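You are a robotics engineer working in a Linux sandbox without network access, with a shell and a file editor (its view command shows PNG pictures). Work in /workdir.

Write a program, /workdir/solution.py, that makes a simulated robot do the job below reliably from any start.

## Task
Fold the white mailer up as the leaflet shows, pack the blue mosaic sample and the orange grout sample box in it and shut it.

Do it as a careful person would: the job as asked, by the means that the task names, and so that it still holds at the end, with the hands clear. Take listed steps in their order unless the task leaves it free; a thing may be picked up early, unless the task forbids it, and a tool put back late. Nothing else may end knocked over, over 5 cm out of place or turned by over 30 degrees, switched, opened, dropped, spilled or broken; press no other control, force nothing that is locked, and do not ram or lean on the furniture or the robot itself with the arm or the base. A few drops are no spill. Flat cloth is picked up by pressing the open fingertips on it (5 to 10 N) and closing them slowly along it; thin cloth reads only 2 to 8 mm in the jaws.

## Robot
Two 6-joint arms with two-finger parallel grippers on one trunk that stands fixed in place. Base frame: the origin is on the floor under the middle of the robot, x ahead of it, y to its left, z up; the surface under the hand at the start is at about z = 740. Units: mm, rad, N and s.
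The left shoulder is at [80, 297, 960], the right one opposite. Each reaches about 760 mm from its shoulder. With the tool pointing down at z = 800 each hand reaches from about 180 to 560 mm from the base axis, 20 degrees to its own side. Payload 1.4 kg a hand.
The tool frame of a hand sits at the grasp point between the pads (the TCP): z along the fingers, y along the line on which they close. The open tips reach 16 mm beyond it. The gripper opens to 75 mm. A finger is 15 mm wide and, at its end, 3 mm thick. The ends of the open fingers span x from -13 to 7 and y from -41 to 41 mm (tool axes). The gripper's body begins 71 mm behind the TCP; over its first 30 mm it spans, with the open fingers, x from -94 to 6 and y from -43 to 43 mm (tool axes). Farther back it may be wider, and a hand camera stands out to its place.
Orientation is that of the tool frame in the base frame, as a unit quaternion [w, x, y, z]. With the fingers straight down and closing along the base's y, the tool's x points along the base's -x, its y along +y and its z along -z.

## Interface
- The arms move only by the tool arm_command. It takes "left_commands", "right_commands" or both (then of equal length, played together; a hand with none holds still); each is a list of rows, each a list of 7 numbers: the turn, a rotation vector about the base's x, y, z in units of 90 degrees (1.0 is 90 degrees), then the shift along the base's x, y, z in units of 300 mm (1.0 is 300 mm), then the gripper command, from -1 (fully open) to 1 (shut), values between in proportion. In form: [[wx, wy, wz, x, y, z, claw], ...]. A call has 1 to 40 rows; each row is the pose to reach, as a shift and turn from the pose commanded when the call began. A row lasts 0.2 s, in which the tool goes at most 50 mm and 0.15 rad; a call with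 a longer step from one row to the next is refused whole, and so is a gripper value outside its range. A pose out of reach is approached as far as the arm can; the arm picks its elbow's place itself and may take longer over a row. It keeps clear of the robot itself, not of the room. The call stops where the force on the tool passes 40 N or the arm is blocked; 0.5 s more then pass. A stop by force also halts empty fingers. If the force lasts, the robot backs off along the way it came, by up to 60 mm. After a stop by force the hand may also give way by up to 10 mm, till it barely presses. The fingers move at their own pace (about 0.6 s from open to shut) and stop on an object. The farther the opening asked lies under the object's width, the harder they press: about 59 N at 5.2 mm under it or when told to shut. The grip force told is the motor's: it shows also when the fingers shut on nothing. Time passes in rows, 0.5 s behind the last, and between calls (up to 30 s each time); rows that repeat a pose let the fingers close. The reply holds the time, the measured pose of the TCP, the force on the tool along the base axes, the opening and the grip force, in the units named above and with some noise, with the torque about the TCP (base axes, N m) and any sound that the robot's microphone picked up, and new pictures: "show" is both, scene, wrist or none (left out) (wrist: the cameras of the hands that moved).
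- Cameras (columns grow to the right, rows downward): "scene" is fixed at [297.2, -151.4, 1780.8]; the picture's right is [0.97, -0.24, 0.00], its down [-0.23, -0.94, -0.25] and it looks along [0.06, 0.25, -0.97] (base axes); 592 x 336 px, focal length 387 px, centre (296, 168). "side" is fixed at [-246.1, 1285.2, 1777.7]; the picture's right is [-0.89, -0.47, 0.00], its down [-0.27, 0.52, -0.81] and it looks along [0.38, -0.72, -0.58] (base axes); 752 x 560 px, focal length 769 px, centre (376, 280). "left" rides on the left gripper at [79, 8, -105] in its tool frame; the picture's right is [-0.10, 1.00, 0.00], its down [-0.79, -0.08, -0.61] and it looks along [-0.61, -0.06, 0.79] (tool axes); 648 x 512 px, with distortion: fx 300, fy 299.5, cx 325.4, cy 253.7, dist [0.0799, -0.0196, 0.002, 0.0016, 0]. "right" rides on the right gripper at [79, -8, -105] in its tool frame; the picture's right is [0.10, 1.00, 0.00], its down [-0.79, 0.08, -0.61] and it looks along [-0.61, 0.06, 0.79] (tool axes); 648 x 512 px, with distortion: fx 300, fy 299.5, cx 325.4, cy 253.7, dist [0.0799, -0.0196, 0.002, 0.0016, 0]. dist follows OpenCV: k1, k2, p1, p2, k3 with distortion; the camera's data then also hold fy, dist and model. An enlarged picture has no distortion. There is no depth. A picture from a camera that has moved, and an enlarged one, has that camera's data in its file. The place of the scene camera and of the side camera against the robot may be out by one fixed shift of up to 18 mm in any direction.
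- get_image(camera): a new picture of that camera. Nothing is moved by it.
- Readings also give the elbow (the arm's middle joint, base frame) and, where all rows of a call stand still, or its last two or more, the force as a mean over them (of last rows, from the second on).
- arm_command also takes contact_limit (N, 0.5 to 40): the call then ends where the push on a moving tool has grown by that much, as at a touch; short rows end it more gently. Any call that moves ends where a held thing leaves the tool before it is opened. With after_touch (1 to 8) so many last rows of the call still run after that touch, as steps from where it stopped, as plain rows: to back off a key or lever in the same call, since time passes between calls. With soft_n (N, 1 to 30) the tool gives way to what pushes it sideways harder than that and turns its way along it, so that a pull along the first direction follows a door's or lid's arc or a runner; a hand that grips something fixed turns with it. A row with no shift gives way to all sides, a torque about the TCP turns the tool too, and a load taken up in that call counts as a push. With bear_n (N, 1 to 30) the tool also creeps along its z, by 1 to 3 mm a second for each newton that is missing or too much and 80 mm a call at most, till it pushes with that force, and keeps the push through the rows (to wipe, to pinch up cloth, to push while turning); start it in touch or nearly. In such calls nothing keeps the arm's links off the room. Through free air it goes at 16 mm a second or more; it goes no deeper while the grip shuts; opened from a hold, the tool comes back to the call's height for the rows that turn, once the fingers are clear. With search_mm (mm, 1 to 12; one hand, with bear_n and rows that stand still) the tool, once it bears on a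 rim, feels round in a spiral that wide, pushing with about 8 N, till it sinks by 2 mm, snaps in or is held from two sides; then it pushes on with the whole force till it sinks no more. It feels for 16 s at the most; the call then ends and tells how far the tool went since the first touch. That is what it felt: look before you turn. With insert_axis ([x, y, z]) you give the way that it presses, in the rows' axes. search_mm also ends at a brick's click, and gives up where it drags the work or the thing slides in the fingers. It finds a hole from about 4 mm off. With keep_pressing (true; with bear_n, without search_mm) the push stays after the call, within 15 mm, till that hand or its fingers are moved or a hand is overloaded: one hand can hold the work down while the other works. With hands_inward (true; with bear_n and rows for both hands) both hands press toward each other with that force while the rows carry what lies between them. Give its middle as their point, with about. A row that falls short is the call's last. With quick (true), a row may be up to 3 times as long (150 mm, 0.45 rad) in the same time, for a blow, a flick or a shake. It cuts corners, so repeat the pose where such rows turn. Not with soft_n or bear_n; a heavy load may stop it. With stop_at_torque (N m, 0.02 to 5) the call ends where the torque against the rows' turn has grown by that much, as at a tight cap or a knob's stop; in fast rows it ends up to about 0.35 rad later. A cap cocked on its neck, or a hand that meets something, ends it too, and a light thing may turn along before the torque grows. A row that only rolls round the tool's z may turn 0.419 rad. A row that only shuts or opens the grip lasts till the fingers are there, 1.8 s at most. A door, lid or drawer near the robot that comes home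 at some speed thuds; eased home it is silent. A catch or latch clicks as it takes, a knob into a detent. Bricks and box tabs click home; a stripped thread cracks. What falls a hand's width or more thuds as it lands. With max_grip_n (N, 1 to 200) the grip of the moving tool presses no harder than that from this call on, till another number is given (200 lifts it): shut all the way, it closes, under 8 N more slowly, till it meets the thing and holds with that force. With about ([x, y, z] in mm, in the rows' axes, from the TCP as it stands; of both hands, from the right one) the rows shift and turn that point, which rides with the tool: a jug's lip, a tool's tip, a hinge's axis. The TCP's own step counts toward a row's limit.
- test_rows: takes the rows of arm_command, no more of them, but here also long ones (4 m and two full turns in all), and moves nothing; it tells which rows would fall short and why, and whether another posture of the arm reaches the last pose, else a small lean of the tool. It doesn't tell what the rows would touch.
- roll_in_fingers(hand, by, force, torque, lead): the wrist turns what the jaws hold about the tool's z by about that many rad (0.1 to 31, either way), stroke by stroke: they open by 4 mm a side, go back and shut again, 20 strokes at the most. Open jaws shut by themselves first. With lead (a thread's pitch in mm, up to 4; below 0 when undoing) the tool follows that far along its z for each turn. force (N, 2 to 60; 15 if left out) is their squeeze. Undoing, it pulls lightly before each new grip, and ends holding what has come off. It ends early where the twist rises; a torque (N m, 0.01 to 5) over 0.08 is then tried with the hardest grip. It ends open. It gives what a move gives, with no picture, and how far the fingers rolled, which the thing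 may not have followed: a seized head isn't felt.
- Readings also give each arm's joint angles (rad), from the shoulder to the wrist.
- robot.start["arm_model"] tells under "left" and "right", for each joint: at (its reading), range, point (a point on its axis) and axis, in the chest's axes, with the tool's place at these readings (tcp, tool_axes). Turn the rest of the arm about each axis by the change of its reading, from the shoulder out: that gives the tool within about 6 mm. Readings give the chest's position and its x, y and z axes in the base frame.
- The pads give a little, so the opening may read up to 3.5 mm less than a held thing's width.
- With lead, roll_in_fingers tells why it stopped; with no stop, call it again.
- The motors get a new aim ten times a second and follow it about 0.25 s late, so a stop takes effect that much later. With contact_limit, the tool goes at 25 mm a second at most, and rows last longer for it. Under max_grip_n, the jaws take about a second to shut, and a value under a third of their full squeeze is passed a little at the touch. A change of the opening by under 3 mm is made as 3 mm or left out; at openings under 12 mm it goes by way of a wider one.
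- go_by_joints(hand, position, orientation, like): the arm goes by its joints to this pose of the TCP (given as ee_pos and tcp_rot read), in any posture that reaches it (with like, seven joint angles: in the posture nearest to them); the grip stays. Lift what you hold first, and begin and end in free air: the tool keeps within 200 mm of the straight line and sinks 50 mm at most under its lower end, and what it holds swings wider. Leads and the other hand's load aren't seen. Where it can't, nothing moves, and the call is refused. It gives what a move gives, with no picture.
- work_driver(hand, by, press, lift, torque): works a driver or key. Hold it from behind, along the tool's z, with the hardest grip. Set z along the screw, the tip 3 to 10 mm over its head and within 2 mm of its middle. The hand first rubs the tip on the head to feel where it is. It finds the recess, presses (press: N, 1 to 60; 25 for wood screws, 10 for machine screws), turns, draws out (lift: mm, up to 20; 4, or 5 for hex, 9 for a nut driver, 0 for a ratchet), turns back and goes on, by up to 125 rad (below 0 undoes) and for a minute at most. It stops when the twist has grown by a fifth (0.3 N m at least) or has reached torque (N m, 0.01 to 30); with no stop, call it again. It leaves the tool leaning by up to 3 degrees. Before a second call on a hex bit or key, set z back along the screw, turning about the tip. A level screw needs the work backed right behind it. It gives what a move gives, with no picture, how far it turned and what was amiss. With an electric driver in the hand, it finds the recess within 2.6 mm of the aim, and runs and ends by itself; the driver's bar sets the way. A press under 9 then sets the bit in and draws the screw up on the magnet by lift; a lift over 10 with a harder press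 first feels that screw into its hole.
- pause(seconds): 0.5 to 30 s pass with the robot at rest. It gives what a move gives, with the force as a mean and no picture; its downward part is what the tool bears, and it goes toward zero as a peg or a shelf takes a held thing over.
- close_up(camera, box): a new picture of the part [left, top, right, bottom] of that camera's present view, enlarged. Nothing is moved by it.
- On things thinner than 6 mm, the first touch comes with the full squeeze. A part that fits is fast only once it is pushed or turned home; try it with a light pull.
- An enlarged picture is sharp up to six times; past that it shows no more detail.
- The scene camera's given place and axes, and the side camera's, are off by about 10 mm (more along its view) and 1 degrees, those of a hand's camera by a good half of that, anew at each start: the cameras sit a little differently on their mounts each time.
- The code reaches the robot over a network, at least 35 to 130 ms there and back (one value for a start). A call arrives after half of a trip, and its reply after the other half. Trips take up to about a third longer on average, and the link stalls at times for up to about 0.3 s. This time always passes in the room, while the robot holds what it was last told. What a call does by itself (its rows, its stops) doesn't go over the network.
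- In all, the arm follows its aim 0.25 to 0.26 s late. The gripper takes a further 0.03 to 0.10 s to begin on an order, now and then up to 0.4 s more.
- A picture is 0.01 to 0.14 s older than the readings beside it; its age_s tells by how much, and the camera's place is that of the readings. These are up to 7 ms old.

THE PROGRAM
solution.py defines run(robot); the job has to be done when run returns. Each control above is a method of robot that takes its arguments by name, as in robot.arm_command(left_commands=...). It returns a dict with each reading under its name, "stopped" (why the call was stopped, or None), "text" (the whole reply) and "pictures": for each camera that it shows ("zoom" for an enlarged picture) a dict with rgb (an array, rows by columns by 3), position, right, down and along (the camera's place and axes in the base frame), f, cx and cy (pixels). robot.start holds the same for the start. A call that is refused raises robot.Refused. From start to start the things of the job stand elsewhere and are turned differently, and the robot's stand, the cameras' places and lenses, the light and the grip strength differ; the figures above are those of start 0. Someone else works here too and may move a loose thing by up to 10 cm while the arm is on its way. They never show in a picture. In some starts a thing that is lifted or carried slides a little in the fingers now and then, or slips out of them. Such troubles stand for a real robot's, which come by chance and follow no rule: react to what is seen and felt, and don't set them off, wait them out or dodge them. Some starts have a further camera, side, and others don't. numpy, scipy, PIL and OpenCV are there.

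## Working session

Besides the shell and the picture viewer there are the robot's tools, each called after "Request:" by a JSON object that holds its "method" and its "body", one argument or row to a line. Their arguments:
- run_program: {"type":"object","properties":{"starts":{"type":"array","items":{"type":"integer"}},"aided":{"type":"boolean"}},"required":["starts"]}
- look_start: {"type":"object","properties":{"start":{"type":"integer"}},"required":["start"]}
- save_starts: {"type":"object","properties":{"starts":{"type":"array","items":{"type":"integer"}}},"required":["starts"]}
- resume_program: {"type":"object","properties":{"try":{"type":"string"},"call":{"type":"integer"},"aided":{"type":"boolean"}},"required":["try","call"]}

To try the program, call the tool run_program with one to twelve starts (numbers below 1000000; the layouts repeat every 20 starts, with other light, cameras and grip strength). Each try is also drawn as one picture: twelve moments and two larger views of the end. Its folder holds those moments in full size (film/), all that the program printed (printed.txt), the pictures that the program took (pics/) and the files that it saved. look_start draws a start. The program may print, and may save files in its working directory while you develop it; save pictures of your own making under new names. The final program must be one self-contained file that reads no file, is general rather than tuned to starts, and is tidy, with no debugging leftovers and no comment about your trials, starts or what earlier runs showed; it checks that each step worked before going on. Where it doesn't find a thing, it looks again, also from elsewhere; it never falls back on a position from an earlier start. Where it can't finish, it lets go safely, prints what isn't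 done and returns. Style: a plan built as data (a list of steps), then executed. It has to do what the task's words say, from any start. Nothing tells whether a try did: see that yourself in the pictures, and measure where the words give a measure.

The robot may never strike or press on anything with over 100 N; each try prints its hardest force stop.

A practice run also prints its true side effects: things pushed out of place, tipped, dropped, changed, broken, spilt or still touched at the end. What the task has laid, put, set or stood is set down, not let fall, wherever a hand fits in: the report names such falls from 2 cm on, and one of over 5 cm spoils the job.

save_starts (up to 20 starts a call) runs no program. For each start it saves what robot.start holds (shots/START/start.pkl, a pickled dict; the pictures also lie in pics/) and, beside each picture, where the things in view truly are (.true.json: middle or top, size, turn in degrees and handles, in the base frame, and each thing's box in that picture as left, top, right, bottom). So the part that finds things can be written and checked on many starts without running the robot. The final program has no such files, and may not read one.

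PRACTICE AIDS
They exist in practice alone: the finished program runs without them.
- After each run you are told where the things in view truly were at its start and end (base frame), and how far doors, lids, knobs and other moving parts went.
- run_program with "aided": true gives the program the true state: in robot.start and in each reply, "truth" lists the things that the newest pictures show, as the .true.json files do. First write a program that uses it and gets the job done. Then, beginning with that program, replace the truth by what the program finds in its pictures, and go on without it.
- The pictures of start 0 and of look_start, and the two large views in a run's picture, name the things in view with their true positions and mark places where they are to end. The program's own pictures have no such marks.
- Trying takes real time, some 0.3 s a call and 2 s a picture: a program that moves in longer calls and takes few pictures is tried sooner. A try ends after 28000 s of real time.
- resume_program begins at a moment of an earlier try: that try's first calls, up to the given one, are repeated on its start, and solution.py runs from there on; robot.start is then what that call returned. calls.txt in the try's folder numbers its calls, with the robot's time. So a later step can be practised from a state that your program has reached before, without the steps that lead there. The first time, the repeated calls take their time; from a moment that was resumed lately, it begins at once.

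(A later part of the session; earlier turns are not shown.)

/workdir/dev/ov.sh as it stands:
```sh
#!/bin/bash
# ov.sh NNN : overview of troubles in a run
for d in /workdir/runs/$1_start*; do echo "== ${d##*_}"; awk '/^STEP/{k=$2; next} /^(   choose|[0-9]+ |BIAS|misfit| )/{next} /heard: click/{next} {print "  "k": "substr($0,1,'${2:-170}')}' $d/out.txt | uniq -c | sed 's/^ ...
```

Request:
{"method": "run_program", "body": {
  "starts": [77,40,45,47,49,51,52,53,54,55,56,58],
  "aided": true
}}

```text
start 77: the program ran to its end; ended at 1017 s after 738 calls; force stops 0; side effects: none; picture: runs/083_start77/film.png
truly, at the start (base frame, mm): white mailer middle [296.0, 219.0, 741.0], turned -84.0 degrees; blue mosaic sample middle [244.0, -138.0, 760.0], turned 162.0 degrees; white mailer inside top [300.0, 220.0, 743.0], turned -84.0 degrees; orange grout sample box middle [213.0, -222.0, 761.0], turned 157.0 degrees; white mailer right inner wall middle [316.0, 16.0, 741.0], turned to 0.0 degrees (shut 90.0, open 0.0); white mailer right wall top middle [313.0, 50.0, 741.0], turned to 0.0 degrees (shut 90.0, open 0.0); sample board middle [228.0, -180.0, 746.0], turned 160.0 degrees; white mailer right outer wall middle [310.0, 85.0, 741.0], turned to 0.0 degrees (shut 90.0, open 0.0); white mailer right front ear middle [215.0, 82.0, 741.0], turned to -0.0 degrees (shut 90.0, open 0.0); white mailer back wall middle [391.0, 229.0, 741.0], turned to -0.0 degrees (shut 90.0, open 0.0); white mailer right back ear middle [403.0, 101.0, 741.0], turned to 0.0 degrees (shut 90.0, open 0.0); white mailer front wall middle [201.0, 210.0, 741.0], turned to 0.0 degrees (shut 90.0, open 0.0); white mailer left outer wall middle [283.0, 354.0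, 741.0], turned to 0.0 degrees (shut 90.0, open 0.0); white mailer left back ear middle [377.0, 357.0, 741.0], turned to 0.0 degrees (shut 90.0, open 0.0); white mailer left wall top middle [280.0, 388.0, 741.0], turned to 0.0 degrees (shut 90.0, open 0.0); white mailer left front ear middle [190.0, 338.0, 741.0], turned to -0.0 degrees (shut 90.0, open 0.0)
truly, at the end (base frame, mm): white mailer middle [384.0, 106.0, 741.0], turned -84.0 degrees; blue mosaic sample middle [385.0, 144.0, 751.0], turned -173.0 degrees; white mailer inside top [388.0, 107.0, 743.0], turned -84.0 degrees; orange grout sample box middle [390.0, 73.0, 752.0], turned -174.0 degrees; blue work shorts middle [364.0, -418.0, 772.0], its own corners (two of the hem, then the upper outer ends) [[404.0, -370.0, 741.0], [294.0, -390.0, 741.0], [277.0, -367.0, 766.0], [407.0, -327.0, 745.0]], the middle of its top edge [279.0, -410.0, 785.0], 20% lying open; white mailer left wall top middle [374.0, 206.0, 805.0], turned to 85.9 degrees (shut 90.0, open 0.0)
truly, parts that move: white mailer right inner wall turns from 90 (shut) to 0 (open) degrees: 0 at the start, 0 to 108.3 on the way, 88.3 at the end; white mailer right wall top turns from 90 (shut) to 0 (open) degrees: 0 at the start, 0 to 99.4 on the way, 91 at the end; white mailer right outer wall turns from 90 (shut) to 0 (open) degrees: 0 at the start, 0 to 90.5 on the way, 89.6 at the end; white mailer right front ear turns from 90 (shut) to 0 (open) degrees: -0 at the start, -0 to 153.8 on the way, 89.6 at the end; white mailer back wall turns from 90 (shut) to 0 (open) degrees: -0 at the start, -0 to 147 on the way, 91.1 at the end; white mailer right back ear turns from 90 (shut) to 0 (open) degrees: 0 at the start, -27.6 to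 159.4 on the way, 89.6 at the end; white mailer front wall turns from 90 (shut) to 0 (open) degrees: 0 at the start, -0.1 to 89.8 on the way, 89.3 at the end; white mailer left outer wall turns from 90 (shut) to 0 (open) degrees: 0 at the start, -1.1 to 90.4 on the way, 89.6 at the end

start 40: the program ran to its end; ended at 948 s after 694 calls; force stops 0; side effects: none; picture: runs/083_start40/film.png
truly, at the start (base frame, mm): white mailer middle [315.0, 242.0, 741.0], turned -88.0 degrees; blue mosaic sample middle [332.0, -121.0, 760.0], turned -90.0 degrees; white mailer inside top [319.0, 242.0, 743.0], turned -88.0 degrees; orange grout sample box middle [422.0, -124.0, 761.0], turned -95.0 degrees; white mailer back wall middle [411.0, 244.0, 741.0], turned to -0.0 degrees (shut 90.0, open 0.0); white mailer front wall middle [220.0, 239.0, 741.0], turned to 0.0 degrees (shut 90.0, open 0.0); white mailer left outer wall middle [311.0, 377.0, 741.0], turned to 0.0 degrees (shut 90.0, open 0.0); white mailer left back ear middle [405.0, 373.0, 741.0], turned to 0.0 degrees (shut 90.0, open 0.0); white mailer right outer wall middle [319.0, 107.0, 741.0], turned to 0.0 degrees (shut 90.0, open 0.0); white mailer right back ear middle [413.0, 116.0, 741.0], turned to 0.0 degrees (shut 90.0, open 0.0); white mailer lid middle [504.0, 247.0, 741.0], turned to 0.0 degrees (shut 90.0, open 0.0); white mailer left wall top middle [310.0, 411.0, 741.0], turned to 0.0 degrees (shut 90.0, open 0.0); blue work shorts middle [414.0, -318.0, 772.0], its own corners (two of the hem, then the upper outer ends) [[454.0, -270.0, 741.0], [344.0, -290.0, 741.0], [327.0, -267.0, 766.0], [457.0, -227.0, 745.0]], the middle of its top edge [329.0, -310.0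, 785.0], 20% lying open; white mailer left front ear middle [217.0, 367.0, 741.0], turned to -0.0 degrees (shut 90.0, open 0.0); white mailer right wall top middle [320.0, 72.0, 741.0], turned to 0.0 degrees (shut 90.0, open 0.0); white mailer right front ear middle [224.0, 110.0, 741.0], turned to -0.0 degrees (shut 90.0, open 0.0)
truly, at the end (base frame, mm): white mailer middle [377.0, 99.0, 741.0], turned -85.0 degrees; blue mosaic sample middle [376.0, 136.0, 751.0], turned -175.0 degrees; white mailer inside top [381.0, 100.0, 743.0], turned -85.0 degrees; orange grout sample box middle [385.0, 67.0, 752.0], turned -175.0 degrees; blue work shorts middle [414.0, -318.0, 772.0], its own corners (two of the hem, then the upper outer ends) [[454.0, -270.0, 741.0], [344.0, -290.0, 741.0], [327.0, -267.0, 766.0], [457.0, -227.0, 745.0]], the middle of its top edge [329.0, -310.0, 785.0], 20% lying open; white mailer left wall top middle [369.0, 199.0, 805.0], turned to 86.4 degrees (shut 90.0, open 0.0)
truly, parts that move: white mailer back wall turns from 90 (shut) to 0 (open) degrees: -0 at the start, -0.3 to 147.3 on the way, 91 at the end; white mailer front wall turns from 90 (shut) to 0 (open) degrees: 0 at the start, -0.1 to 89.7 on the way, 89.4 at the end; white mailer left outer wall turns from 90 (shut) to 0 (open) degrees: 0 at the start, -2.5 to 90.5 on the way, 89.6 at the end; white mailer left back ear turns from 90 (shut) to 0 (open) degrees: 0 at the start, -27.8 to 154.3 on the way, 89.6 at the end; white mailer right outer wall turns from 90 (shut) to 0 (open) degrees: 0 at the start, 0 to 90.5 on the way, 89.6 at the end; white mailer right back ear turns from 90 (shut) to 0 (open) degrees: 0 at the start, -27.8 to 163.4 on the way, 89.6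 at the end; white mailer lid turns from 90 (shut) to 0 (open) degrees: 0 at the start, -11.8 to 91.1 on the way, 90.9 at the end; white mailer left wall top turns from 90 (shut) to 0 (open) degrees: 0 at the start, 0 to 96 on the way, 86.4 at the end

start 45: the program ran to its end; ended at 926 s after 669 calls; force stops 0; side effects: none; picture: runs/083_start45/film.png
truly, at the start (base frame, mm): white mailer middle [371.0, 194.0, 741.0], turned -67.0 degrees; blue mosaic sample middle [399.0, -114.0, 760.0], turned -97.0 degrees; white mailer inside top [375.0, 195.0, 743.0], turned -67.0 degrees; orange grout sample box middle [487.0, -128.0, 761.0], turned -102.0 degrees; white mailer front wall middle [283.0, 157.0, 741.0], turned to 0.0 degrees (shut 90.0, open 0.0); blue work shorts middle [464.0, -318.0, 772.0], its own corners (two of the hem, then the upper outer ends) [[504.0, -270.0, 741.0], [394.0, -290.0, 741.0], [377.0, -267.0, 766.0], [507.0, -227.0, 745.0]], the middle of its top edge [379.0, -310.0, 785.0], 20% lying open; white mailer left front ear middle [234.0, 276.0, 741.0], turned to -0.0 degrees (shut 90.0, open 0.0); white mailer left outer wall middle [318.0, 318.0, 741.0], turned to 0.0 degrees (shut 90.0, open 0.0); white mailer right front ear middle [334.0, 39.0, 741.0], turned to -0.0 degrees (shut 90.0, open 0.0); white mailer left wall top middle [305.0, 350.0, 741.0], turned to 0.0 degrees (shut 90.0, open 0.0); white mailer right outer wall middle [423.0, 69.0, 741.0], turned to 0.0 degrees (shut 90.0, open 0.0); white mailer back wall middle [459.0, 231.0, 741.0], turned to -0.0 degrees (shut 90.0, open 0.0); white mailer left inner wall middle [292.0, 382.0, 741.0], turned to 0.0 degrees (shut 90.0, open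 0.0); white mailer right wall top middle [437.0, 37.0, 741.0], turned to 0.0 degrees (shut 90.0, open 0.0); white mailer left back ear middle [408.0, 349.0, 741.0], turned to 0.0 degrees (shut 90.0, open 0.0); white mailer right back ear middle [508.0, 112.0, 741.0], turned to 0.0 degrees (shut 90.0, open 0.0)
truly, at the end (base frame, mm): white mailer middle [382.0, 86.0, 741.0], turned -87.0 degrees; blue mosaic sample middle [385.0, 122.0, 751.0], turned -177.0 degrees; white mailer inside top [386.0, 86.0, 743.0], turned -87.0 degrees; orange grout sample box middle [386.0, 54.0, 752.0], turned -176.0 degrees; blue work shorts middle [464.0, -318.0, 772.0], its own corners (two of the hem, then the upper outer ends) [[504.0, -270.0, 741.0], [394.0, -290.0, 741.0], [377.0, -267.0, 766.0], [507.0, -227.0, 745.0]], the middle of its top edge [379.0, -310.0, 785.0], 20% lying open; white mailer left wall top middle [376.0, 186.0, 805.0], turned to 87.7 degrees (shut 90.0, open 0.0)
truly, parts that move: white mailer front wall turns from 90 (shut) to 0 (open) degrees: 0 at the start, 0 to 89.5 on the way, 89.3 at the end; white mailer left front ear turns from 90 (shut) to 0 (open) degrees: -0 at the start, -0 to 154.2 on the way, 89.6 at the end; white mailer left outer wall turns from 90 (shut) to 0 (open) degrees: 0 at the start, -1.6 to 90.4 on the way, 89.6 at the end; white mailer right front ear turns from 90 (shut) to 0 (open) degrees: -0 at the start, -0 to 156 on the way, 89.6 at the end; white mailer left wall top turns from 90 (shut) to 0 (open) degrees: 0 at the start, 0 to 96.6 on the way, 87.7 at the end; white mailer right outer wall turns from 90 (shut) to 0 (open) degrees: 0 at the start, 0 to 90.5 on the way, 89.6 at the end; white mailer back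 wall turns from 90 (shut) to 0 (open) degrees: -0 at the start, -0.4 to 148.2 on the way, 91.1 at the end; white mailer left inner wall turns from 90 (shut) to 0 (open) degrees: 0 at the start, 0 to 107.1 on the way, 91.7 at the end

start 47: the program ran to its end; ended at 240 s after 176 calls; force stops 4, the hardest at 44 N; side effects: none; picture: runs/083_start47/film.png
truly, at the start (base frame, mm): white mailer middle [251.0, 242.0, 741.0], turned -83.0 degrees; blue mosaic sample middle [348.0, -136.0, 760.0], turned -85.0 degrees; white mailer inside top [255.0, 242.0, 743.0], turned -83.0 degrees; orange grout sample box middle [438.0, -131.0, 761.0], turned -90.0 degrees; white mailer back wall middle [346.0, 253.0, 741.0], turned to -0.0 degrees (shut 90.0, open 0.0); white mailer left back ear middle [329.0, 380.0, 741.0], turned to 0.0 degrees (shut 90.0, open 0.0); blue work shorts middle [414.0, -318.0, 772.0], its own corners (two of the hem, then the upper outer ends) [[454.0, -270.0, 741.0], [344.0, -290.0, 741.0], [327.0, -267.0, 766.0], [457.0, -227.0, 745.0]], the middle of its top edge [329.0, -310.0, 785.0], 20% lying open; white mailer lid middle [439.0, 264.0, 741.0], turned to -0.0 degrees (shut 90.0, open 0.0); white mailer left lid wing middle [427.0, 379.0, 741.0], turned to 0.0 degrees (shut 90.0, open 0.0); white mailer left outer wall middle [235.0, 376.0, 741.0], turned to 0.0 degrees (shut 90.0, open 0.0); white mailer left wall top middle [231.0, 410.0, 741.0], turned to 0.0 degrees (shut 90.0, open 0.0); white mailer right back ear middle [359.0, 125.0, 741.0], turned to 0.0 degrees (shut 90.0, open 0.0); white mailer left inner wall middle [227.0, 444.0, 741.0], turned to 0.0 degrees (shut 90.0, open 0.0); white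 mailer right lid wing middle [454.0, 149.0, 741.0], turned to 0.0 degrees (shut 90.0, open 0.0); white mailer tuck flap middle [529.0, 274.0, 741.0], turned to -0.0 degrees (shut 90.0, open 0.0); white mailer front wall middle [156.0, 231.0, 741.0], turned to 0.0 degrees (shut 90.0, open 0.0)
truly, at the end (base frame, mm): white mailer middle [207.0, 239.0, 742.0], turned -89.0 degrees; blue mosaic sample middle [348.0, -136.0, 760.0], turned -85.0 degrees; white mailer inside top [211.0, 239.0, 743.0], turned -89.0 degrees; orange grout sample box middle [438.0, -131.0, 761.0], turned -90.0 degrees; white mailer left inner wall middle [205.0, 443.0, 742.0], turned to 0.1 degrees (shut 90.0, open 0.0); white mailer left wall top middle [205.0, 409.0, 742.0], turned to 0.7 degrees (shut 90.0, open 0.0); white mailer left back ear middle [300.0, 368.0, 748.0], turned to 13.3 degrees (shut 90.0, open 0.0); white mailer left outer wall middle [206.0, 374.0, 741.0], turned to -0.0 degrees (shut 90.0, open 0.0); white mailer left front ear middle [111.0, 366.0, 742.0], turned to 0.0 degrees (shut 90.0, open 0.0); white mailer left lid wing middle [397.0, 356.0, 742.0], turned to 0.2 degrees (shut 90.0, open 0.0); blue work shorts middle [414.0, -318.0, 772.0], its own corners (two of the hem, then the upper outer ends) [[454.0, -270.0, 741.0], [344.0, -290.0, 741.0], [327.0, -267.0, 766.0], [457.0, -227.0, 745.0]], the middle of its top edge [329.0, -310.0, 785.0], 20% lying open; white mailer back wall middle [303.0, 240.0, 741.0], turned to -0.0 degrees (shut 90.0, open 0.0)
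truly, parts that move: white mailer back wall turns from 90 (shut) to 0 (open) degrees: -0 at the start, -0.3 to 6.7 on the way, -0 at the end; white mailer left back ear turns from 90 (shut) to 0 (open) degrees: 0 at the start, 0 to 37 on the way, 13.3 at the end; white mailer lid turns from 90 (shut) to 0 (open) degrees: -0 at the start, -0.1 to 0.4 on the way, 0.3 at the end; white mailer left lid wing turns from 90 (shut) to 0 (open) degrees: 0 at the start, 0 to 0.2 on the way, 0.2 at the end; white mailer left outer wall turns from 90 (shut) to 0 (open) degrees: 0 at the start, -1 to 0 on the way, -0 at the end; white mailer left wall top turns from 90 (shut) to 0 (open) degrees: 0 at the start, 0 to 0.7 on the way, 0.7 at the end; white mailer right back ear turns from 90 (shut) to 0 (open) degrees: 0 at the start, 0 to 0 on the way, 0 at the end; white mailer left inner wall turns from 90 (shut) to 0 (open) degrees: 0 at the start, 0 to 0.1 on the way, 0.1 at the end

start 49: the program ran to its end; ended at 909 s after 621 calls; force stops 0; side effects: none; picture: runs/083_start49/film.png
truly, at the start (base frame, mm): white mailer middle [342.0, 97.0, 741.0], turned -71.0 degrees; blue mosaic sample middle [369.0, -217.0, 760.0], turned -94.0 degrees; white mailer inside top [346.0, 99.0, 743.0], turned -71.0 degrees; orange grout sample box middle [459.0, -226.0, 761.0], turned -99.0 degrees; white mailer front wall middle [251.0, 67.0, 741.0], turned to 0.0 degrees (shut 90.0, open 0.0); white mailer left front ear middle [212.0, 189.0, 741.0], turned to -0.0 degrees (shut 90.0, open 0.0); white mailer right front ear middle [293.0, -55.0, 741.0], turned to -0.0 degrees (shut 90.0, open 0.0); white mailer left outer wall middle [299.0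, 225.0, 741.0], turned to 0.0 degrees (shut 90.0, open 0.0); white mailer right outer wall middle [385.0, -31.0, 741.0], turned to 0.0 degrees (shut 90.0, open 0.0); blue work shorts middle [464.0, -418.0, 772.0], its own corners (two of the hem, then the upper outer ends) [[504.0, -370.0, 741.0], [394.0, -390.0, 741.0], [377.0, -367.0, 766.0], [507.0, -327.0, 745.0]], the middle of its top edge [379.0, -410.0, 785.0], 20% lying open; white mailer back wall middle [432.0, 128.0, 741.0], turned to -0.0 degrees (shut 90.0, open 0.0); white mailer left wall top middle [288.0, 258.0, 741.0], turned to 0.0 degrees (shut 90.0, open 0.0); white mailer right wall top middle [396.0, -64.0, 741.0], turned to 0.0 degrees (shut 90.0, open 0.0); white mailer left back ear middle [390.0, 249.0, 741.0], turned to 0.0 degrees (shut 90.0, open 0.0); white mailer right back ear middle [472.0, 5.0, 741.0], turned to 0.0 degrees (shut 90.0, open 0.0); white mailer left inner wall middle [277.0, 291.0, 741.0], turned to 0.0 degrees (shut 90.0, open 0.0)
truly, at the end (base frame, mm): white mailer middle [384.0, 85.0, 741.0], turned -85.0 degrees; blue mosaic sample middle [384.0, 124.0, 751.0], turned -175.0 degrees; white mailer inside top [388.0, 85.0, 743.0], turned -85.0 degrees; orange grout sample box middle [389.0, 52.0, 752.0], turned -175.0 degrees; blue work shorts middle [464.0, -418.0, 772.0], its own corners (two of the hem, then the upper outer ends) [[504.0, -370.0, 741.0], [394.0, -390.0, 741.0], [377.0, -367.0, 766.0], [507.0, -327.0, 745.0]], the middle of its top edge [379.0, -410.0, 785.0], 20% lying open
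truly, parts that move: white mailer front wall turns from 90 (shut) to 0 (open) degrees: 0 at the start, 0 to 89.5 on the way, 89.3 at the end; white mailer left front ear turns from 90 (shut) to 0 (open) degrees: -0 at the start, -0 to 155.8 on the way, 89.6 at the end; white mailer right front ear turns from 90 (shut) to 0 (open) degrees: -0 at the start, -0 to 151.8 on the way, 89.6 at the end; white mailer left outer wall turns from 90 (shut) to 0 (open) degrees: 0 at the start, -1.1 to 90.5 on the way, 89.6 at the end; white mailer right outer wall turns from 90 (shut) to 0 (open) degrees: 0 at the start, 0 to 90.4 on the way, 89.6 at the end; white mailer back wall turns from 90 (shut) to 0 (open) degrees: -0 at the start, -0.3 to 148.1 on the way, 91.1 at the end; white mailer left wall top turns from 90 (shut) to 0 (open) degrees: 0 at the start, 0 to 98.3 on the way, 87.4 at the end; white mailer right wall top turns from 90 (shut) to 0 (open) degrees: 0 at the start, 0 to 99.3 on the way, 91.2 at the end

start 51: the program ran to its end; ended at 1022 s after 703 calls; force stops 0; side effects: none; picture: runs/083_start51/film.png
truly, at the start (base frame, mm): white mailer middle [405.0, 163.0, 741.0], turned -104.0 degrees; blue mosaic sample middle [350.0, -187.0, 760.0], turned -86.0 degrees; white mailer inside top [409.0, 162.0, 743.0], turned -104.0 degrees; orange grout sample box middle [440.0, -184.0, 761.0], turned -91.0 degrees; white mailer front wall middle [313.0, 186.0, 741.0], turned to 0.0 degrees (shut 90.0, open 0.0); white mailer left front ear middle [345.0, 311.0, 741.0], turned to -0.0 degrees (shut 90.0, open 0.0); white mailer left outer wall middle [438.0, 294.0, 741.0], turned to 0.0 degrees (shut 90.0, open 0.0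); white mailer left wall top middle [446.0, 328.0, 741.0], turned to 0.0 degrees (shut 90.0, open 0.0); white mailer right inner wall middle [356.0, -35.0, 741.0], turned to 0.0 degrees (shut 90.0, open 0.0); white mailer back wall middle [498.0, 140.0, 741.0], turned to -0.0 degrees (shut 90.0, open 0.0); sample board middle [395.0, -186.0, 746.0], turned -88.0 degrees; white mailer left inner wall middle [454.0, 361.0, 741.0], turned to 0.0 degrees (shut 90.0, open 0.0); white mailer left back ear middle [527.0, 265.0, 741.0], turned to 0.0 degrees (shut 90.0, open 0.0); white mailer right wall top middle [364.0, -2.0, 741.0], turned to 0.0 degrees (shut 90.0, open 0.0); white mailer right front ear middle [282.0, 61.0, 741.0], turned to -0.0 degrees (shut 90.0, open 0.0); white mailer right outer wall middle [372.0, 32.0, 741.0], turned to 0.0 degrees (shut 90.0, open 0.0)
truly, at the end (base frame, mm): white mailer middle [377.0, 93.0, 741.0], turned -86.0 degrees; blue mosaic sample middle [379.0, 129.0, 751.0], turned -176.0 degrees; white mailer inside top [381.0, 94.0, 743.0], turned -86.0 degrees; orange grout sample box middle [382.0, 59.0, 752.0], turned -176.0 degrees; white mailer left wall top middle [371.0, 193.0, 805.0], turned to 86.4 degrees (shut 90.0, open 0.0)
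truly, parts that move: white mailer front wall turns from 90 (shut) to 0 (open) degrees: 0 at the start, 0 to 89.6 on the way, 89.2 at the end; white mailer left front ear turns from 90 (shut) to 0 (open) degrees: -0 at the start, -0 to 156.3 on the way, 89.6 at the end; white mailer left outer wall turns from 90 (shut) to 0 (open) degrees: 0 at the start, -2.2 to 90.5 on the way, 89.6 at the end; white mailer left wall top turns from 90 (shut) to 0 (open) degrees: 0 at the start, 0 to 96.6 on the way, 86.4 at the end; white mailer right inner wall turns from 90 (shut) to 0 (open) degrees: 0 at the start, 0 to 110.8 on the way, 89.8 at the end; white mailer back wall turns from 90 (shut) to 0 (open) degrees: -0 at the start, -0 to 148 on the way, 91.1 at the end; white mailer left inner wall turns from 90 (shut) to 0 (open) degrees: 0 at the start, 0 to 110.4 on the way, 92.9 at the end; white mailer left back ear turns from 90 (shut) to 0 (open) degrees: 0 at the start, -30.3 to 151.8 on the way, 89.6 at the end

start 52: the program ran to its end; ended at 974 s after 719 calls; force stops 0; side effects: none; picture: runs/083_start52/film.png
truly, at the start (base frame, mm): white mailer middle [445.0, 213.0, 741.0], turned -95.0 degrees; blue mosaic sample middle [388.0, -138.0, 760.0], turned -77.0 degrees; white mailer inside top [449.0, 212.0, 743.0], turned -95.0 degrees; orange grout sample box middle [477.0, -121.0, 761.0], turned -82.0 degrees; white mailer front wall middle [351.0, 221.0, 741.0], turned to 0.0 degrees (shut 90.0, open 0.0); white mailer right front ear middle [341.0, 92.0, 741.0], turned to -0.0 degrees (shut 90.0, open 0.0); white mailer left front ear middle [362.0, 349.0, 741.0], turned to -0.0 degrees (shut 90.0, open 0.0); white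 mailer right outer wall middle [434.0, 78.0, 741.0], turned to 0.0 degrees (shut 90.0, open 0.0); white mailer left outer wall middle [457.0, 347.0, 741.0], turned to 0.0 degrees (shut 90.0, open 0.0); white mailer right wall top middle [431.0, 43.0, 741.0], turned to 0.0 degrees (shut 90.0, open 0.0); white mailer back wall middle [541.0, 205.0, 741.0], turned to -0.0 degrees (shut 90.0, open 0.0); white mailer left wall top middle [460.0, 382.0, 741.0], turned to 0.0 degrees (shut 90.0, open 0.0); blue work shorts middle [514.0, -318.0, 772.0], its own corners (two of the hem, then the upper outer ends) [[554.0, -270.0, 741.0], [444.0, -290.0, 741.0], [427.0, -267.0, 766.0], [557.0, -227.0, 745.0]], the middle of its top edge [429.0, -310.0, 785.0], 20% lying open; white mailer right inner wall middle [428.0, 9.0, 741.0], turned to 0.0 degrees (shut 90.0, open 0.0); white mailer right back ear middle [528.0, 76.0, 741.0], turned to 0.0 degrees (shut 90.0, open 0.0); white mailer left inner wall middle [463.0, 416.0, 741.0], turned to 0.0 degrees (shut 90.0, open 0.0)
truly, at the end (base frame, mm): white mailer middle [377.0, 107.0, 741.0], turned -85.0 degrees; blue mosaic sample middle [376.0, 144.0, 751.0], turned -174.0 degrees; white mailer inside top [381.0, 107.0, 743.0], turned -85.0 degrees; orange grout sample box middle [385.0, 73.0, 752.0], turned -174.0 degrees; white mailer left wall top middle [368.0, 206.0, 805.0], turned to 86.2 degrees (shut 90.0, open 0.0)
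truly, parts that move: white mailer front wall turns from 90 (shut) to 0 (open) degrees: 0 at the start, -0.1 to 89.5 on the way, 89.3 at the end; white mailer right front ear turns from 90 (shut) to 0 (open) degrees: -0 at the start, -0 to 154.6 on the way, 89.6 at the end; white mailer left front ear turns from 90 (shut) to 0 (open) degrees: -0 at the start, -0 to 155.6 on the way, 89.6 at the end; white mailer right outer wall turns from 90 (shut) to 0 (open) degrees: 0 at the start, 0 to 90.5 on the way, 89.6 at the end; white mailer left outer wall turns from 90 (shut) to 0 (open) degrees: 0 at the start, -2.4 to 90.5 on the way, 89.6 at the end; white mailer right wall top turns from 90 (shut) to 0 (open) degrees: 0 at the start, 0 to 99.4 on the way, 90 at the end; white mailer back wall turns from 90 (shut) to 0 (open) degrees: -0 at the start, -0.1 to 146.9 on the way, 91.1 at the end; white mailer left wall top turns from 90 (shut) to 0 (open) degrees: 0 at the start, 0 to 95.7 on the way, 86.2 at the end

start 53: the program ran to its end; ended at 962 s after 698 calls; force stops 1, the hardest at 43 N; side effects: none; picture: runs/083_start53/film.png
truly, at the start (base frame, mm): white mailer middle [264.0, 192.0, 741.0], turned -72.0 degrees; blue mosaic sample middle [299.0, -177.0, 760.0], turned -70.0 degrees; white mailer inside top [268.0, 193.0, 743.0], turned -72.0 degrees; orange grout sample box middle [384.0, -149.0, 761.0], turned -75.0 degrees; sample board middle [342.0, -163.0, 746.0], turned -72.0 degrees; white mailer back wall middle [355.0, 221.0, 741.0], turned to -0.0 degrees (shut 90.0, open 0.0); white mailer left back ear middle [315.0, 343.0, 741.0], turned to 0.0 degrees (shut 90.0, open 0.0); white mailer right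 inner wall middle [326.0, -3.0, 741.0], turned to 0.0 degrees (shut 90.0, open 0.0); white mailer lid middle [445.0, 249.0, 741.0], turned to 0.0 degrees (shut 90.0, open 0.0); white mailer left lid wing middle [411.0, 359.0, 741.0], turned to 0.0 degrees (shut 90.0, open 0.0); white mailer left outer wall middle [223.0, 320.0, 741.0], turned to 0.0 degrees (shut 90.0, open 0.0); white mailer right wall top middle [315.0, 30.0, 741.0], turned to 0.0 degrees (shut 90.0, open 0.0); white mailer left wall top middle [213.0, 354.0, 741.0], turned to 0.0 degrees (shut 90.0, open 0.0); white mailer right outer wall middle [305.0, 63.0, 741.0], turned to 0.0 degrees (shut 90.0, open 0.0); white mailer right front ear middle [213.0, 41.0, 741.0], turned to -0.0 degrees (shut 90.0, open 0.0); white mailer left inner wall middle [202.0, 386.0, 741.0], turned to 0.0 degrees (shut 90.0, open 0.0)
truly, at the end (base frame, mm): white mailer middle [365.0, 107.0, 741.0], turned -85.0 degrees; blue mosaic sample middle [366.0, 144.0, 751.0], turned -175.0 degrees; white mailer inside top [369.0, 107.0, 743.0], turned -85.0 degrees; orange grout sample box middle [371.0, 73.0, 752.0], turned -175.0 degrees; blue work shorts middle [364.0, -368.0, 772.0], its own corners (two of the hem, then the upper outer ends) [[404.0, -320.0, 741.0], [294.0, -340.0, 741.0], [277.0, -317.0, 766.0], [407.0, -277.0, 745.0]], the middle of its top edge [279.0, -360.0, 785.0], 20% lying open
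truly, parts that move: white mailer back wall turns from 90 (shut) to 0 (open) degrees: -0 at the start, -0.2 to 147.6 on the way, 91.1 at the end; white mailer left back ear turns from 90 (shut) to 0 (open) degrees: 0 at the start, -28.4 to 154.6 on the way, 89.6 at the end; white mailer right inner wall turns from 90 (shut) to 0 (open) degrees: 0 at the start, 0 to 109.9 on the way, 89.2 at the end; white mailer lid turns from 90 (shut) to 0 (open) degrees: 0 at the start, -11.6 to 91 on the way, 90.9 at the end; white mailer left lid wing turns from 90 (shut) to 0 (open) degrees: 0 at the start, 0 to 158.9 on the way, 92.9 at the end; white mailer left outer wall turns from 90 (shut) to 0 (open) degrees: 0 at the start, -0.9 to 90.5 on the way, 89.6 at the end; white mailer right wall top turns from 90 (shut) to 0 (open) degrees: 0 at the start, 0 to 99.2 on the way, 90.1 at the end; white mailer left wall top turns from 90 (shut) to 0 (open) degrees: 0 at the start, 0 to 99 on the way, 88.4 at the end

start 54: the program ran to its end; ended at 932 s after 663 calls; force stops 0; side effects: none; picture: runs/083_start54/film.png
truly, at the start (base frame, mm): white mailer middle [304.0, 182.0, 741.0], turned -85.0 degrees; blue mosaic sample middle [355.0, -173.0, 760.0], turned -93.0 degrees; white mailer inside top [308.0, 182.0, 743.0], turned -85.0 degrees; orange grout sample box middle [445.0, -180.0, 761.0], turned -98.0 degrees; white mailer back wall middle [399.0, 190.0, 741.0], turned to -0.0 degrees (shut 90.0, open 0.0); blue work shorts middle [464.0, -368.0, 772.0], its own corners (two of the hem, then the upper outer ends) [[504.0, -320.0, 741.0], [394.0, -340.0, 741.0], [377.0, -317.0, 766.0], [507.0, -277.0, 745.0]], the middle of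 its top edge [379.0, -360.0, 785.0], 20% lying open; white mailer right back ear middle [408.0, 61.0, 741.0], turned to 0.0 degrees (shut 90.0, open 0.0); white mailer right outer wall middle [315.0, 47.0, 741.0], turned to 0.0 degrees (shut 90.0, open 0.0); white mailer lid middle [493.0, 197.0, 741.0], turned to -0.0 degrees (shut 90.0, open 0.0); white mailer left back ear middle [387.0, 318.0, 741.0], turned to 0.0 degrees (shut 90.0, open 0.0); white mailer front wall middle [209.0, 174.0, 741.0], turned to 0.0 degrees (shut 90.0, open 0.0); white mailer left outer wall middle [293.0, 316.0, 741.0], turned to 0.0 degrees (shut 90.0, open 0.0); white mailer right wall top middle [318.0, 13.0, 741.0], turned to 0.0 degrees (shut 90.0, open 0.0); white mailer right lid wing middle [503.0, 82.0, 741.0], turned to 0.0 degrees (shut 90.0, open 0.0); white mailer left wall top middle [290.0, 351.0, 741.0], turned to 0.0 degrees (shut 90.0, open 0.0); white mailer right front ear middle [220.0, 46.0, 741.0], turned to 0.0 degrees (shut 90.0, open 0.0)
truly, at the end (base frame, mm): white mailer middle [375.0, 102.0, 741.0], turned -85.0 degrees; blue mosaic sample middle [376.0, 140.0, 751.0], turned -175.0 degrees; white mailer inside top [379.0, 102.0, 743.0], turned -85.0 degrees; orange grout sample box middle [380.0, 67.0, 752.0], turned -174.0 degrees; blue work shorts middle [464.0, -368.0, 772.0], its own corners (two of the hem, then the upper outer ends) [[504.0, -320.0, 741.0], [394.0, -340.0, 741.0], [377.0, -317.0, 766.0], [507.0, -277.0, 745.0]], the middle of its top edge [379.0, -360.0, 785.0], 20% lying open; white mailer left wall top middle [366.0, 202.0, 805.0], turned to 87.4 degrees (shut 90.0, open 0.0)
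truly, parts that move: white mailer back wall turns from 90 (shut) to 0 (open) degrees: -0 at the start, -0.1 to 147.5 on the way, 91.1 at the end; white mailer right back ear turns from 90 (shut) to 0 (open) degrees: 0 at the start, -28.4 to 164.1 on the way, 89.6 at the end; white mailer right outer wall turns from 90 (shut) to 0 (open) degrees: 0 at the start, 0 to 90.4 on the way, 89.6 at the end; white mailer lid turns from 90 (shut) to 0 (open) degrees: -0 at the start, -11.8 to 91 on the way, 90.8 at the end; white mailer left back ear turns from 90 (shut) to 0 (open) degrees: 0 at the start, -28.5 to 154.3 on the way, 89.6 at the end; white mailer front wall turns from 90 (shut) to 0 (open) degrees: 0 at the start, -0.3 to 89.6 on the way, 89.3 at the end; white mailer left outer wall turns from 90 (shut) to 0 (open) degrees: 0 at the start, -2.3 to 90.4 on the way, 89.6 at the end; white mailer right wall top turns from 90 (shut) to 0 (open) degrees: 0 at the start, 0 to 99.2 on the way, 90.3 at the end

start 55: the program ran to its end; ended at 935 s after 635 calls; force stops 0; side effects: none; picture: runs/083_start55/film.png
truly, at the start (base frame, mm): white mailer middle [312.0, 68.0, 741.0], turned -103.0 degrees; blue mosaic sample middle [464.0, -223.0, 760.0], turned 78.0 degrees; white mailer inside top [316.0, 67.0, 743.0], turned -103.0 degrees; orange grout sample box middle [376.0, -202.0, 761.0], turned 73.0 degrees; white mailer front wall middle [219.0, 89.0, 741.0], turned to 0.0 degrees (shut 90.0, open 0.0); sample board middle [420.0, -212.0, 746.0], turned 76.0 degrees; white mailer right front ear middle [192.0, -37.0, 741.0], turned to -0.0 degrees (shut 90.0, open 0.0); white mailer right outer wall middle [283.0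, -64.0, 741.0], turned to 0.0 degrees (shut 90.0, open 0.0); white mailer right inner wall middle [267.0, -131.0, 741.0], turned to 0.0 degrees (shut 90.0, open 0.0); white mailer back wall middle [405.0, 47.0, 741.0], turned to -0.0 degrees (shut 90.0, open 0.0); white mailer right wall top middle [275.0, -98.0, 741.0], turned to 0.0 degrees (shut 90.0, open 0.0); white mailer right back ear middle [376.0, -78.0, 741.0], turned to 0.0 degrees (shut 90.0, open 0.0); white mailer left front ear middle [248.0, 214.0, 741.0], turned to -0.0 degrees (shut 90.0, open 0.0); white mailer left outer wall middle [342.0, 200.0, 741.0], turned to 0.0 degrees (shut 90.0, open 0.0); white mailer left wall top middle [349.0, 234.0, 741.0], turned to 0.0 degrees (shut 90.0, open 0.0); blue work shorts middle [464.0, -418.0, 772.0], its own corners (two of the hem, then the upper outer ends) [[504.0, -370.0, 741.0], [394.0, -390.0, 741.0], [377.0, -367.0, 766.0], [507.0, -327.0, 745.0]], the middle of its top edge [379.0, -410.0, 785.0], 20% lying open
truly, at the end (base frame, mm): white mailer middle [374.0, 103.0, 741.0], turned -84.0 degrees; blue mosaic sample middle [376.0, 141.0, 751.0], turned 8.0 degrees; white mailer inside top [378.0, 103.0, 743.0], turned -84.0 degrees; orange grout sample box middle [379.0, 71.0, 752.0], turned 7.0 degrees; blue work shorts middle [464.0, -418.0, 772.0], its own corners (two of the hem, then the upper outer ends) [[504.0, -370.0, 741.0], [394.0, -390.0, 741.0], [377.0, -367.0, 766.0], [507.0, -327.0, 745.0]], the middle of its top edge [379.0, -410.0, 785.0], 20% lying open; white mailer left wall top middle [364.0, 203.0, 805.0], turned to 86.7 degrees (shut 90.0, open 0.0)
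truly, parts that move: white mailer front wall turns from 90 (shut) to 0 (open) degrees: 0 at the start, -0.1 to 89.5 on the way, 89.3 at the end; white mailer right front ear turns from 90 (shut) to 0 (open) degrees: -0 at the start, -0 to 152.6 on the way, 89.6 at the end; white mailer right outer wall turns from 90 (shut) to 0 (open) degrees: 0 at the start, 0 to 90.5 on the way, 89.6 at the end; white mailer right inner wall turns from 90 (shut) to 0 (open) degrees: 0 at the start, 0 to 109.4 on the way, 89.2 at the end; white mailer back wall turns from 90 (shut) to 0 (open) degrees: -0 at the start, -0.1 to 147.6 on the way, 91.1 at the end; white mailer right wall top turns from 90 (shut) to 0 (open) degrees: 0 at the start, 0 to 99.2 on the way, 90.1 at the end; white mailer right back ear turns from 90 (shut) to 0 (open) degrees: 0 at the start, -27.9 to 166.7 on the way, 89.6 at the end; white mailer left front ear turns from 90 (shut) to 0 (open) degrees: -0 at the start, -0 to 156 on the way, 89.6 at the end

start 56: the program ran to its end; ended at 959 s after 674 calls; force stops 0; side effects: none; picture: runs/083_start56/film.png
truly, at the start (base frame, mm): white mailer middle [376.0, 143.0, 741.0], turned -67.0 degrees; blue mosaic sample middle [381.0, -189.0, 760.0], turned -85.0 degrees; white mailer inside top [380.0, 145.0, 743.0], turned -67.0 degrees; orange grout sample box middle [471.0, -185.0, 761.0], turned -90.0 degrees; white mailer front wall middle [288.0, 106.0, 741.0], turned to 0.0 degrees (shut 90.0, open 0.0); white mailer left front ear middle [240.0, 225.0, 741.0], turned to -0.0 degrees (shut 90.0, open 0.0); white mailer left outer wall middle [324.0, 268.0, 741.0], turned to 0.0 degrees (shut 90.0, open 0.0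); white mailer right front ear middle [339.0, -12.0, 741.0], turned to -0.0 degrees (shut 90.0, open 0.0); white mailer left wall top middle [311.0, 300.0, 741.0], turned to 0.0 degrees (shut 90.0, open 0.0); white mailer back wall middle [464.0, 180.0, 741.0], turned to -0.0 degrees (shut 90.0, open 0.0); white mailer right outer wall middle [428.0, 18.0, 741.0], turned to 0.0 degrees (shut 90.0, open 0.0); white mailer left back ear middle [413.0, 298.0, 741.0], turned to 0.0 degrees (shut 90.0, open 0.0); white mailer left inner wall middle [297.0, 331.0, 741.0], turned to 0.0 degrees (shut 90.0, open 0.0); white mailer right wall top middle [442.0, -14.0, 741.0], turned to 0.0 degrees (shut 90.0, open 0.0); white mailer right back ear middle [513.0, 61.0, 741.0], turned to 0.0 degrees (shut 90.0, open 0.0); white mailer right inner wall middle [455.0, -45.0, 741.0], turned to 0.0 degrees (shut 90.0, open 0.0)
truly, at the end (base frame, mm): white mailer middle [371.0, 98.0, 741.0], turned -84.0 degrees; blue mosaic sample middle [373.0, 133.0, 751.0], turned -174.0 degrees; white mailer inside top [375.0, 98.0, 743.0], turned -84.0 degrees; orange grout sample box middle [376.0, 64.0, 752.0], turned -174.0 degrees; blue work shorts middle [514.0, -368.0, 772.0], its own corners (two of the hem, then the upper outer ends) [[554.0, -320.0, 741.0], [444.0, -340.0, 741.0], [427.0, -317.0, 766.0], [557.0, -277.0, 745.0]], the middle of its top edge [429.0, -360.0, 785.0], 20% lying open; white mailer left wall top middle [360.0, 197.0, 805.0], turned to 86.2 degrees (shut 90.0, open 0.0)
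truly, parts that move: white mailer front wall turns from 90 (shut) to 0 (open) degrees: 0 at the start, -0.3 to 89.9 on the way, 89.4 at the end; white mailer left front ear turns from 90 (shut) to 0 (open) degrees: -0 at the start, -0 to 154.7 on the way, 89.6 at the end; white mailer left outer wall turns from 90 (shut) to 0 (open) degrees: 0 at the start, -2.2 to 90.5 on the way, 89.6 at the end; white mailer right front ear turns from 90 (shut) to 0 (open) degrees: -0 at the start, -0 to 155.3 on the way, 89.6 at the end; white mailer left wall top turns from 90 (shut) to 0 (open) degrees: 0 at the start, 0 to 94.8 on the way, 86.2 at the end; white mailer back wall turns from 90 (shut) to 0 (open) degrees: -0 at the start, -0 to 147.1 on the way, 90.9 at the end; white mailer right outer wall turns from 90 (shut) to 0 (open) degrees: 0 at the start, 0 to 90.5 on the way, 89.6 at the end; white mailer left back ear turns from 90 (shut) to 0 (open) degrees: 0 at the start, -27.7 to 156.3 on the way, 89.6 at the end

start 58: the program ran to its end; ended at 630 s after 473 calls; force stops 4, the hardest at 48 N; side effects: none; picture: runs/083_start58/film.png
truly, at the start (base frame, mm): white mailer middle [309.0, 86.0, 741.0], turned -120.0 degrees; blue mosaic sample middle [268.0, -221.0, 760.0], turned -90.0 degrees; white mailer inside top [313.0, 84.0, 743.0], turned -120.0 degrees; orange grout sample box middle [358.0, -224.0, 761.0], turned -95.0 degrees; sample board middle [313.0, -222.0, 746.0], turned -92.0 degrees; white mailer front wall middle [227.0, 134.0, 741.0], turned to 0.0 degrees (shut 90.0, open 0.0); white mailer back wall middle [392.0, 38.0, 741.0], turned to -0.0 degrees (shut 90.0, open 0.0); white mailer right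 lid wing middle [416.0, -110.0, 741.0], turned to 0.0 degrees (shut 90.0, open 0.0); white mailer right back ear middle [326.0, -72.0, 741.0], turned to 0.0 degrees (shut 90.0, open 0.0); white mailer left outer wall middle [378.0, 203.0, 741.0], turned to 0.0 degrees (shut 90.0, open 0.0); white mailer right outer wall middle [241.0, -30.0, 741.0], turned to 0.0 degrees (shut 90.0, open 0.0); white mailer left front ear middle [293.0, 245.0, 741.0], turned to -0.0 degrees (shut 90.0, open 0.0); white mailer left back ear middle [456.0, 150.0, 741.0], turned to 0.0 degrees (shut 90.0, open 0.0); white mailer left wall top middle [395.0, 233.0, 741.0], turned to 0.0 degrees (shut 90.0, open 0.0); white mailer right front ear middle [163.0, 23.0, 741.0], turned to -0.0 degrees (shut 90.0, open 0.0); white mailer right inner wall middle [206.0, -90.0, 741.0], turned to 0.0 degrees (shut 90.0, open 0.0)
truly, at the end (base frame, mm): white mailer middle [445.0, 213.0, 742.0], turned -98.0 degrees; blue mosaic sample middle [268.0, -221.0, 760.0], turned -90.0 degrees; white mailer inside top [449.0, 213.0, 743.0], turned -98.0 degrees; orange grout sample box middle [358.0, -224.0, 761.0], turned -95.0 degrees; blue work shorts middle [414.0, -418.0, 772.0], its own corners (two of the hem, then the upper outer ends) [[454.0, -370.0, 741.0], [344.0, -390.0, 741.0], [327.0, -367.0, 766.0], [457.0, -327.0, 745.0]], the middle of its top edge [329.0, -410.0, 785.0], 20% lying open; white mailer left front ear middle [398.0, 319.0, 783.0], turned to 91.9 degrees (shut 90.0, open 0.0); white mailer left inner wall middle [460.0, 329.0, 813.0], turned to 64.8 degrees (shut 90.0, open 0.0); white mailer left wall top middle [464.0, 355.0, 794.0], turned to 34.6 degrees (shut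 90.0, open 0.0); white mailer left outer wall middle [461.0, 336.0, 766.0], turned to 51.1 degrees (shut 90.0, open 0.0); white mailer left lid wing middle [552.0, 316.0, 865.0], turned to -1.2 degrees (shut 90.0, open 0.0)
truly, parts that move: white mailer front wall turns from 90 (shut) to 0 (open) degrees: 0 at the start, 0 to 90.5 on the way, 51.3 at the end; white mailer back wall turns from 90 (shut) to 0 (open) degrees: -0 at the start, -0.1 to 147 on the way, 77.5 at the end; white mailer right lid wing turns from 90 (shut) to 0 (open) degrees: 0 at the start, -1.1 to 1.7 on the way, 0.6 at the end; white mailer right back ear turns from 90 (shut) to 0 (open) degrees: 0 at the start, -27.4 to 0 on the way, -11 at the end; white mailer left outer wall turns from 90 (shut) to 0 (open) degrees: 0 at the start, -2.1 to 90.6 on the way, 51.1 at the end; white mailer right outer wall turns from 90 (shut) to 0 (open) degrees: 0 at the start, 0 to 2.3 on the way, -0 at the end; white mailer left front ear turns from 90 (shut) to 0 (open) degrees: -0 at the start, -0 to 156.8 on the way, 91.9 at the end; white mailer left back ear turns from 90 (shut) to 0 (open) degrees: 0 at the start, -27.6 to 159.5 on the way, 92.6 at the end
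```

```bash
cd /workdir/dev; ./ov.sh 083 150 16; for d in ../runs/083*; do echo $d $(stat -c %y $d/out.txt | cut -c12-19); done | sort -k2 | tail -2
```

```text
== start40
1   36: tuck the flap in and shut the lid: the lid does not stay shut
1   36: END 37 t=948 cpu 53
== start45
1   15: fold the right front ear in: the right front ear does not stay in
1   36: END 37 t=926 cpu 55
== start47
1   3: TEXT 105 ['stopped in row 22 (left hand): the force on the tool passed its limit at 41 N (the readings are from after the stop); the commanded pose is
1   3: raise the back wall: stopped in row 22 (left hand): the force on the tool passed its limit at 41 N (the readings are from after the stop); the command
1   3: TEXT 127 ['stopped in row 22 (left hand): the force on the tool passed its limit at 43 N (the readings are from after the stop); the commanded pose is
1   3: raise the back wall: stopped in row 22 (left hand): the force on the tool passed its limit at 43 N (the readings are from after the stop); the command
1   3: TEXT 149 ['stopped in row 22 (left hand): the force on the tool passed its limit at 43 N (the readings are from after the stop); the commanded pose is
1   3: raise the back wall: stopped in row 22 (left hand): the force on the tool passed its limit at 43 N (the readings are from after the stop); the command
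1   3: TEXT 170 ['stopped in row 23 (left hand): the force on the tool passed its limit at 44 N (the readings are from after the stop); the commanded pose is
1   3: raise the back wall: stopped in row 23 (left hand): the force on the tool passed its limit at 44 N (the readings are from after the stop); the command
1   3: FAILED 3
1   3: END 3 t=240 cpu 19
== start49
1   36: END 37 t=909 cpu 49
== start51
1   15: fold the right front ear in: the right front ear does not stay in
1   17: TEXT 417 ['stopped in row 2 (right hand): the held thing left the tool; the commanded pose is now the measured one']
1   36: END 37 t=1022 cpu 55
== start52
2   5: lift a front ear: the ear did not come up
1   36: END 37 t=974 cpu 54
== start53
1   0: TEXT 35 ["left hand out of reach, approached as far as the arm can: row 14 (row 14: the arm would meet the robot's body; short by 4.0 mm and 0.122 rad
1   0: TEXT 38 ["left hand out of reach, approached as far as the arm can: row 1 (row 1: the arm would meet the robot's body; short by 2.0 mm and 0.052 rad)"
1   0: TEXT 41 ["left hand out of reach, approached as far as the arm can: row 2 (row 2: the arm would meet the robot's body; short by 4.0 mm and 0.122 rad)"
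1   0: TEXT 44 ["left hand out of reach, approached as far as the arm can: row 1 (row 1: the arm would meet the robot's body; short by 3.0 mm and 0.087 rad)"
1   0: TEXT 47 ["left hand out of reach, approached as far as the arm can: row 1 (row 1: the arm would meet the robot's body; short by 3.0 mm and 0.087 rad)"
1   0: TEXT 50 ["left hand out of reach, approached as far as the arm can: row 1 (row 1: the arm would meet the robot's body; short by 4.0 mm and 0.087 rad)"
1   3: TEXT 119 ['stopped in row 26 (left hand): the force on the tool passed its limit at 43 N (the readings are from after the stop); the commanded pose is
1   3: raise the back wall: stopped in row 26 (left hand): the force on the tool passed its limit at 43 N (the readings are from after the stop); the command
1   17: TEXT 406 ['stopped in row 2 (right hand): the held thing left the tool; the commanded pose is now the measured one']
1   36: END 37 t=962 cpu 50
== start54
1   36: TEXT 641 ['stopped in row 5 (right hand): the held thing left the tool; the commanded pose is now the measured one']
1   36: END 37 t=932 cpu 51
== start55
1   36: TEXT 614 ['stopped in row 5 (right hand): the held thing left the tool; the commanded pose is now the measured one']
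1   36: END 37 t=935 cpu 46
== start56
1   36: END 37 t=959 cpu 51
== start58
1   11: TEXT 269 ['stopped in row 3 (left hand): the held thing left the tool; the commanded pose is now the measured one']
1   11: TEXT 290 ['stopped in row 1 (left hand): the force on the tool passed its limit at 48 N (the readings are from after the stop); the commanded pose is 
1   11: fold and lock the left side: the left tabs do not click
1   11: TEXT 393 ['stopped in row 2 (left hand): the held thing left the tool; the commanded pose is now the measured one']
1   11: TEXT 401 ['stopped in row 1 (left hand): the force on the tool passed its limit at 45 N (the readings are from after the stop); the commanded pose is 
1   11: fold and lock the left side: stopped in row 1 (left hand): the force on the tool passed its limit at 45 N (the readings are from after the stop); the 
1   11: TEXT 425 ['stopped in row 1 (left hand): the held thing left the tool; the commanded pose is now the measured one']
1   11: TEXT 434 ['stopped in row 1 (left hand): the force on the tool passed its limit at 42 N (the readings are from after the stop); the commanded pose is 
1   11: fold and lock the left side: stopped in row 1 (left hand): the force on the tool passed its limit at 42 N (the readings are from after the stop); the 
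1   11: TEXT 463 ['stopped in row 1 (left hand): the force on the tool passed its limit at 43 N (the readings are from after the stop); the commanded pose is 
1   11: fold and lock the left side: stopped in row 1 (left hand): the force on the tool passed its limit at 43 N (the readings are from after the stop); the 
1   11: FAILED 11
1   11: END 11 t=630 cpu 53
== start77
1   17: TEXT 391 ['stopped in row 4 (right hand): the arm was blocked; the commanded pose is now the measured one']
1   17: TEXT 401 ['stopped in row 6 (right hand): the arm was blocked; the commanded pose is now the measured one']
1   36: END 37 t=1017 cpu 53
../runs/083_start77 04:00:24
../runs/083_start51 04:02:03
```

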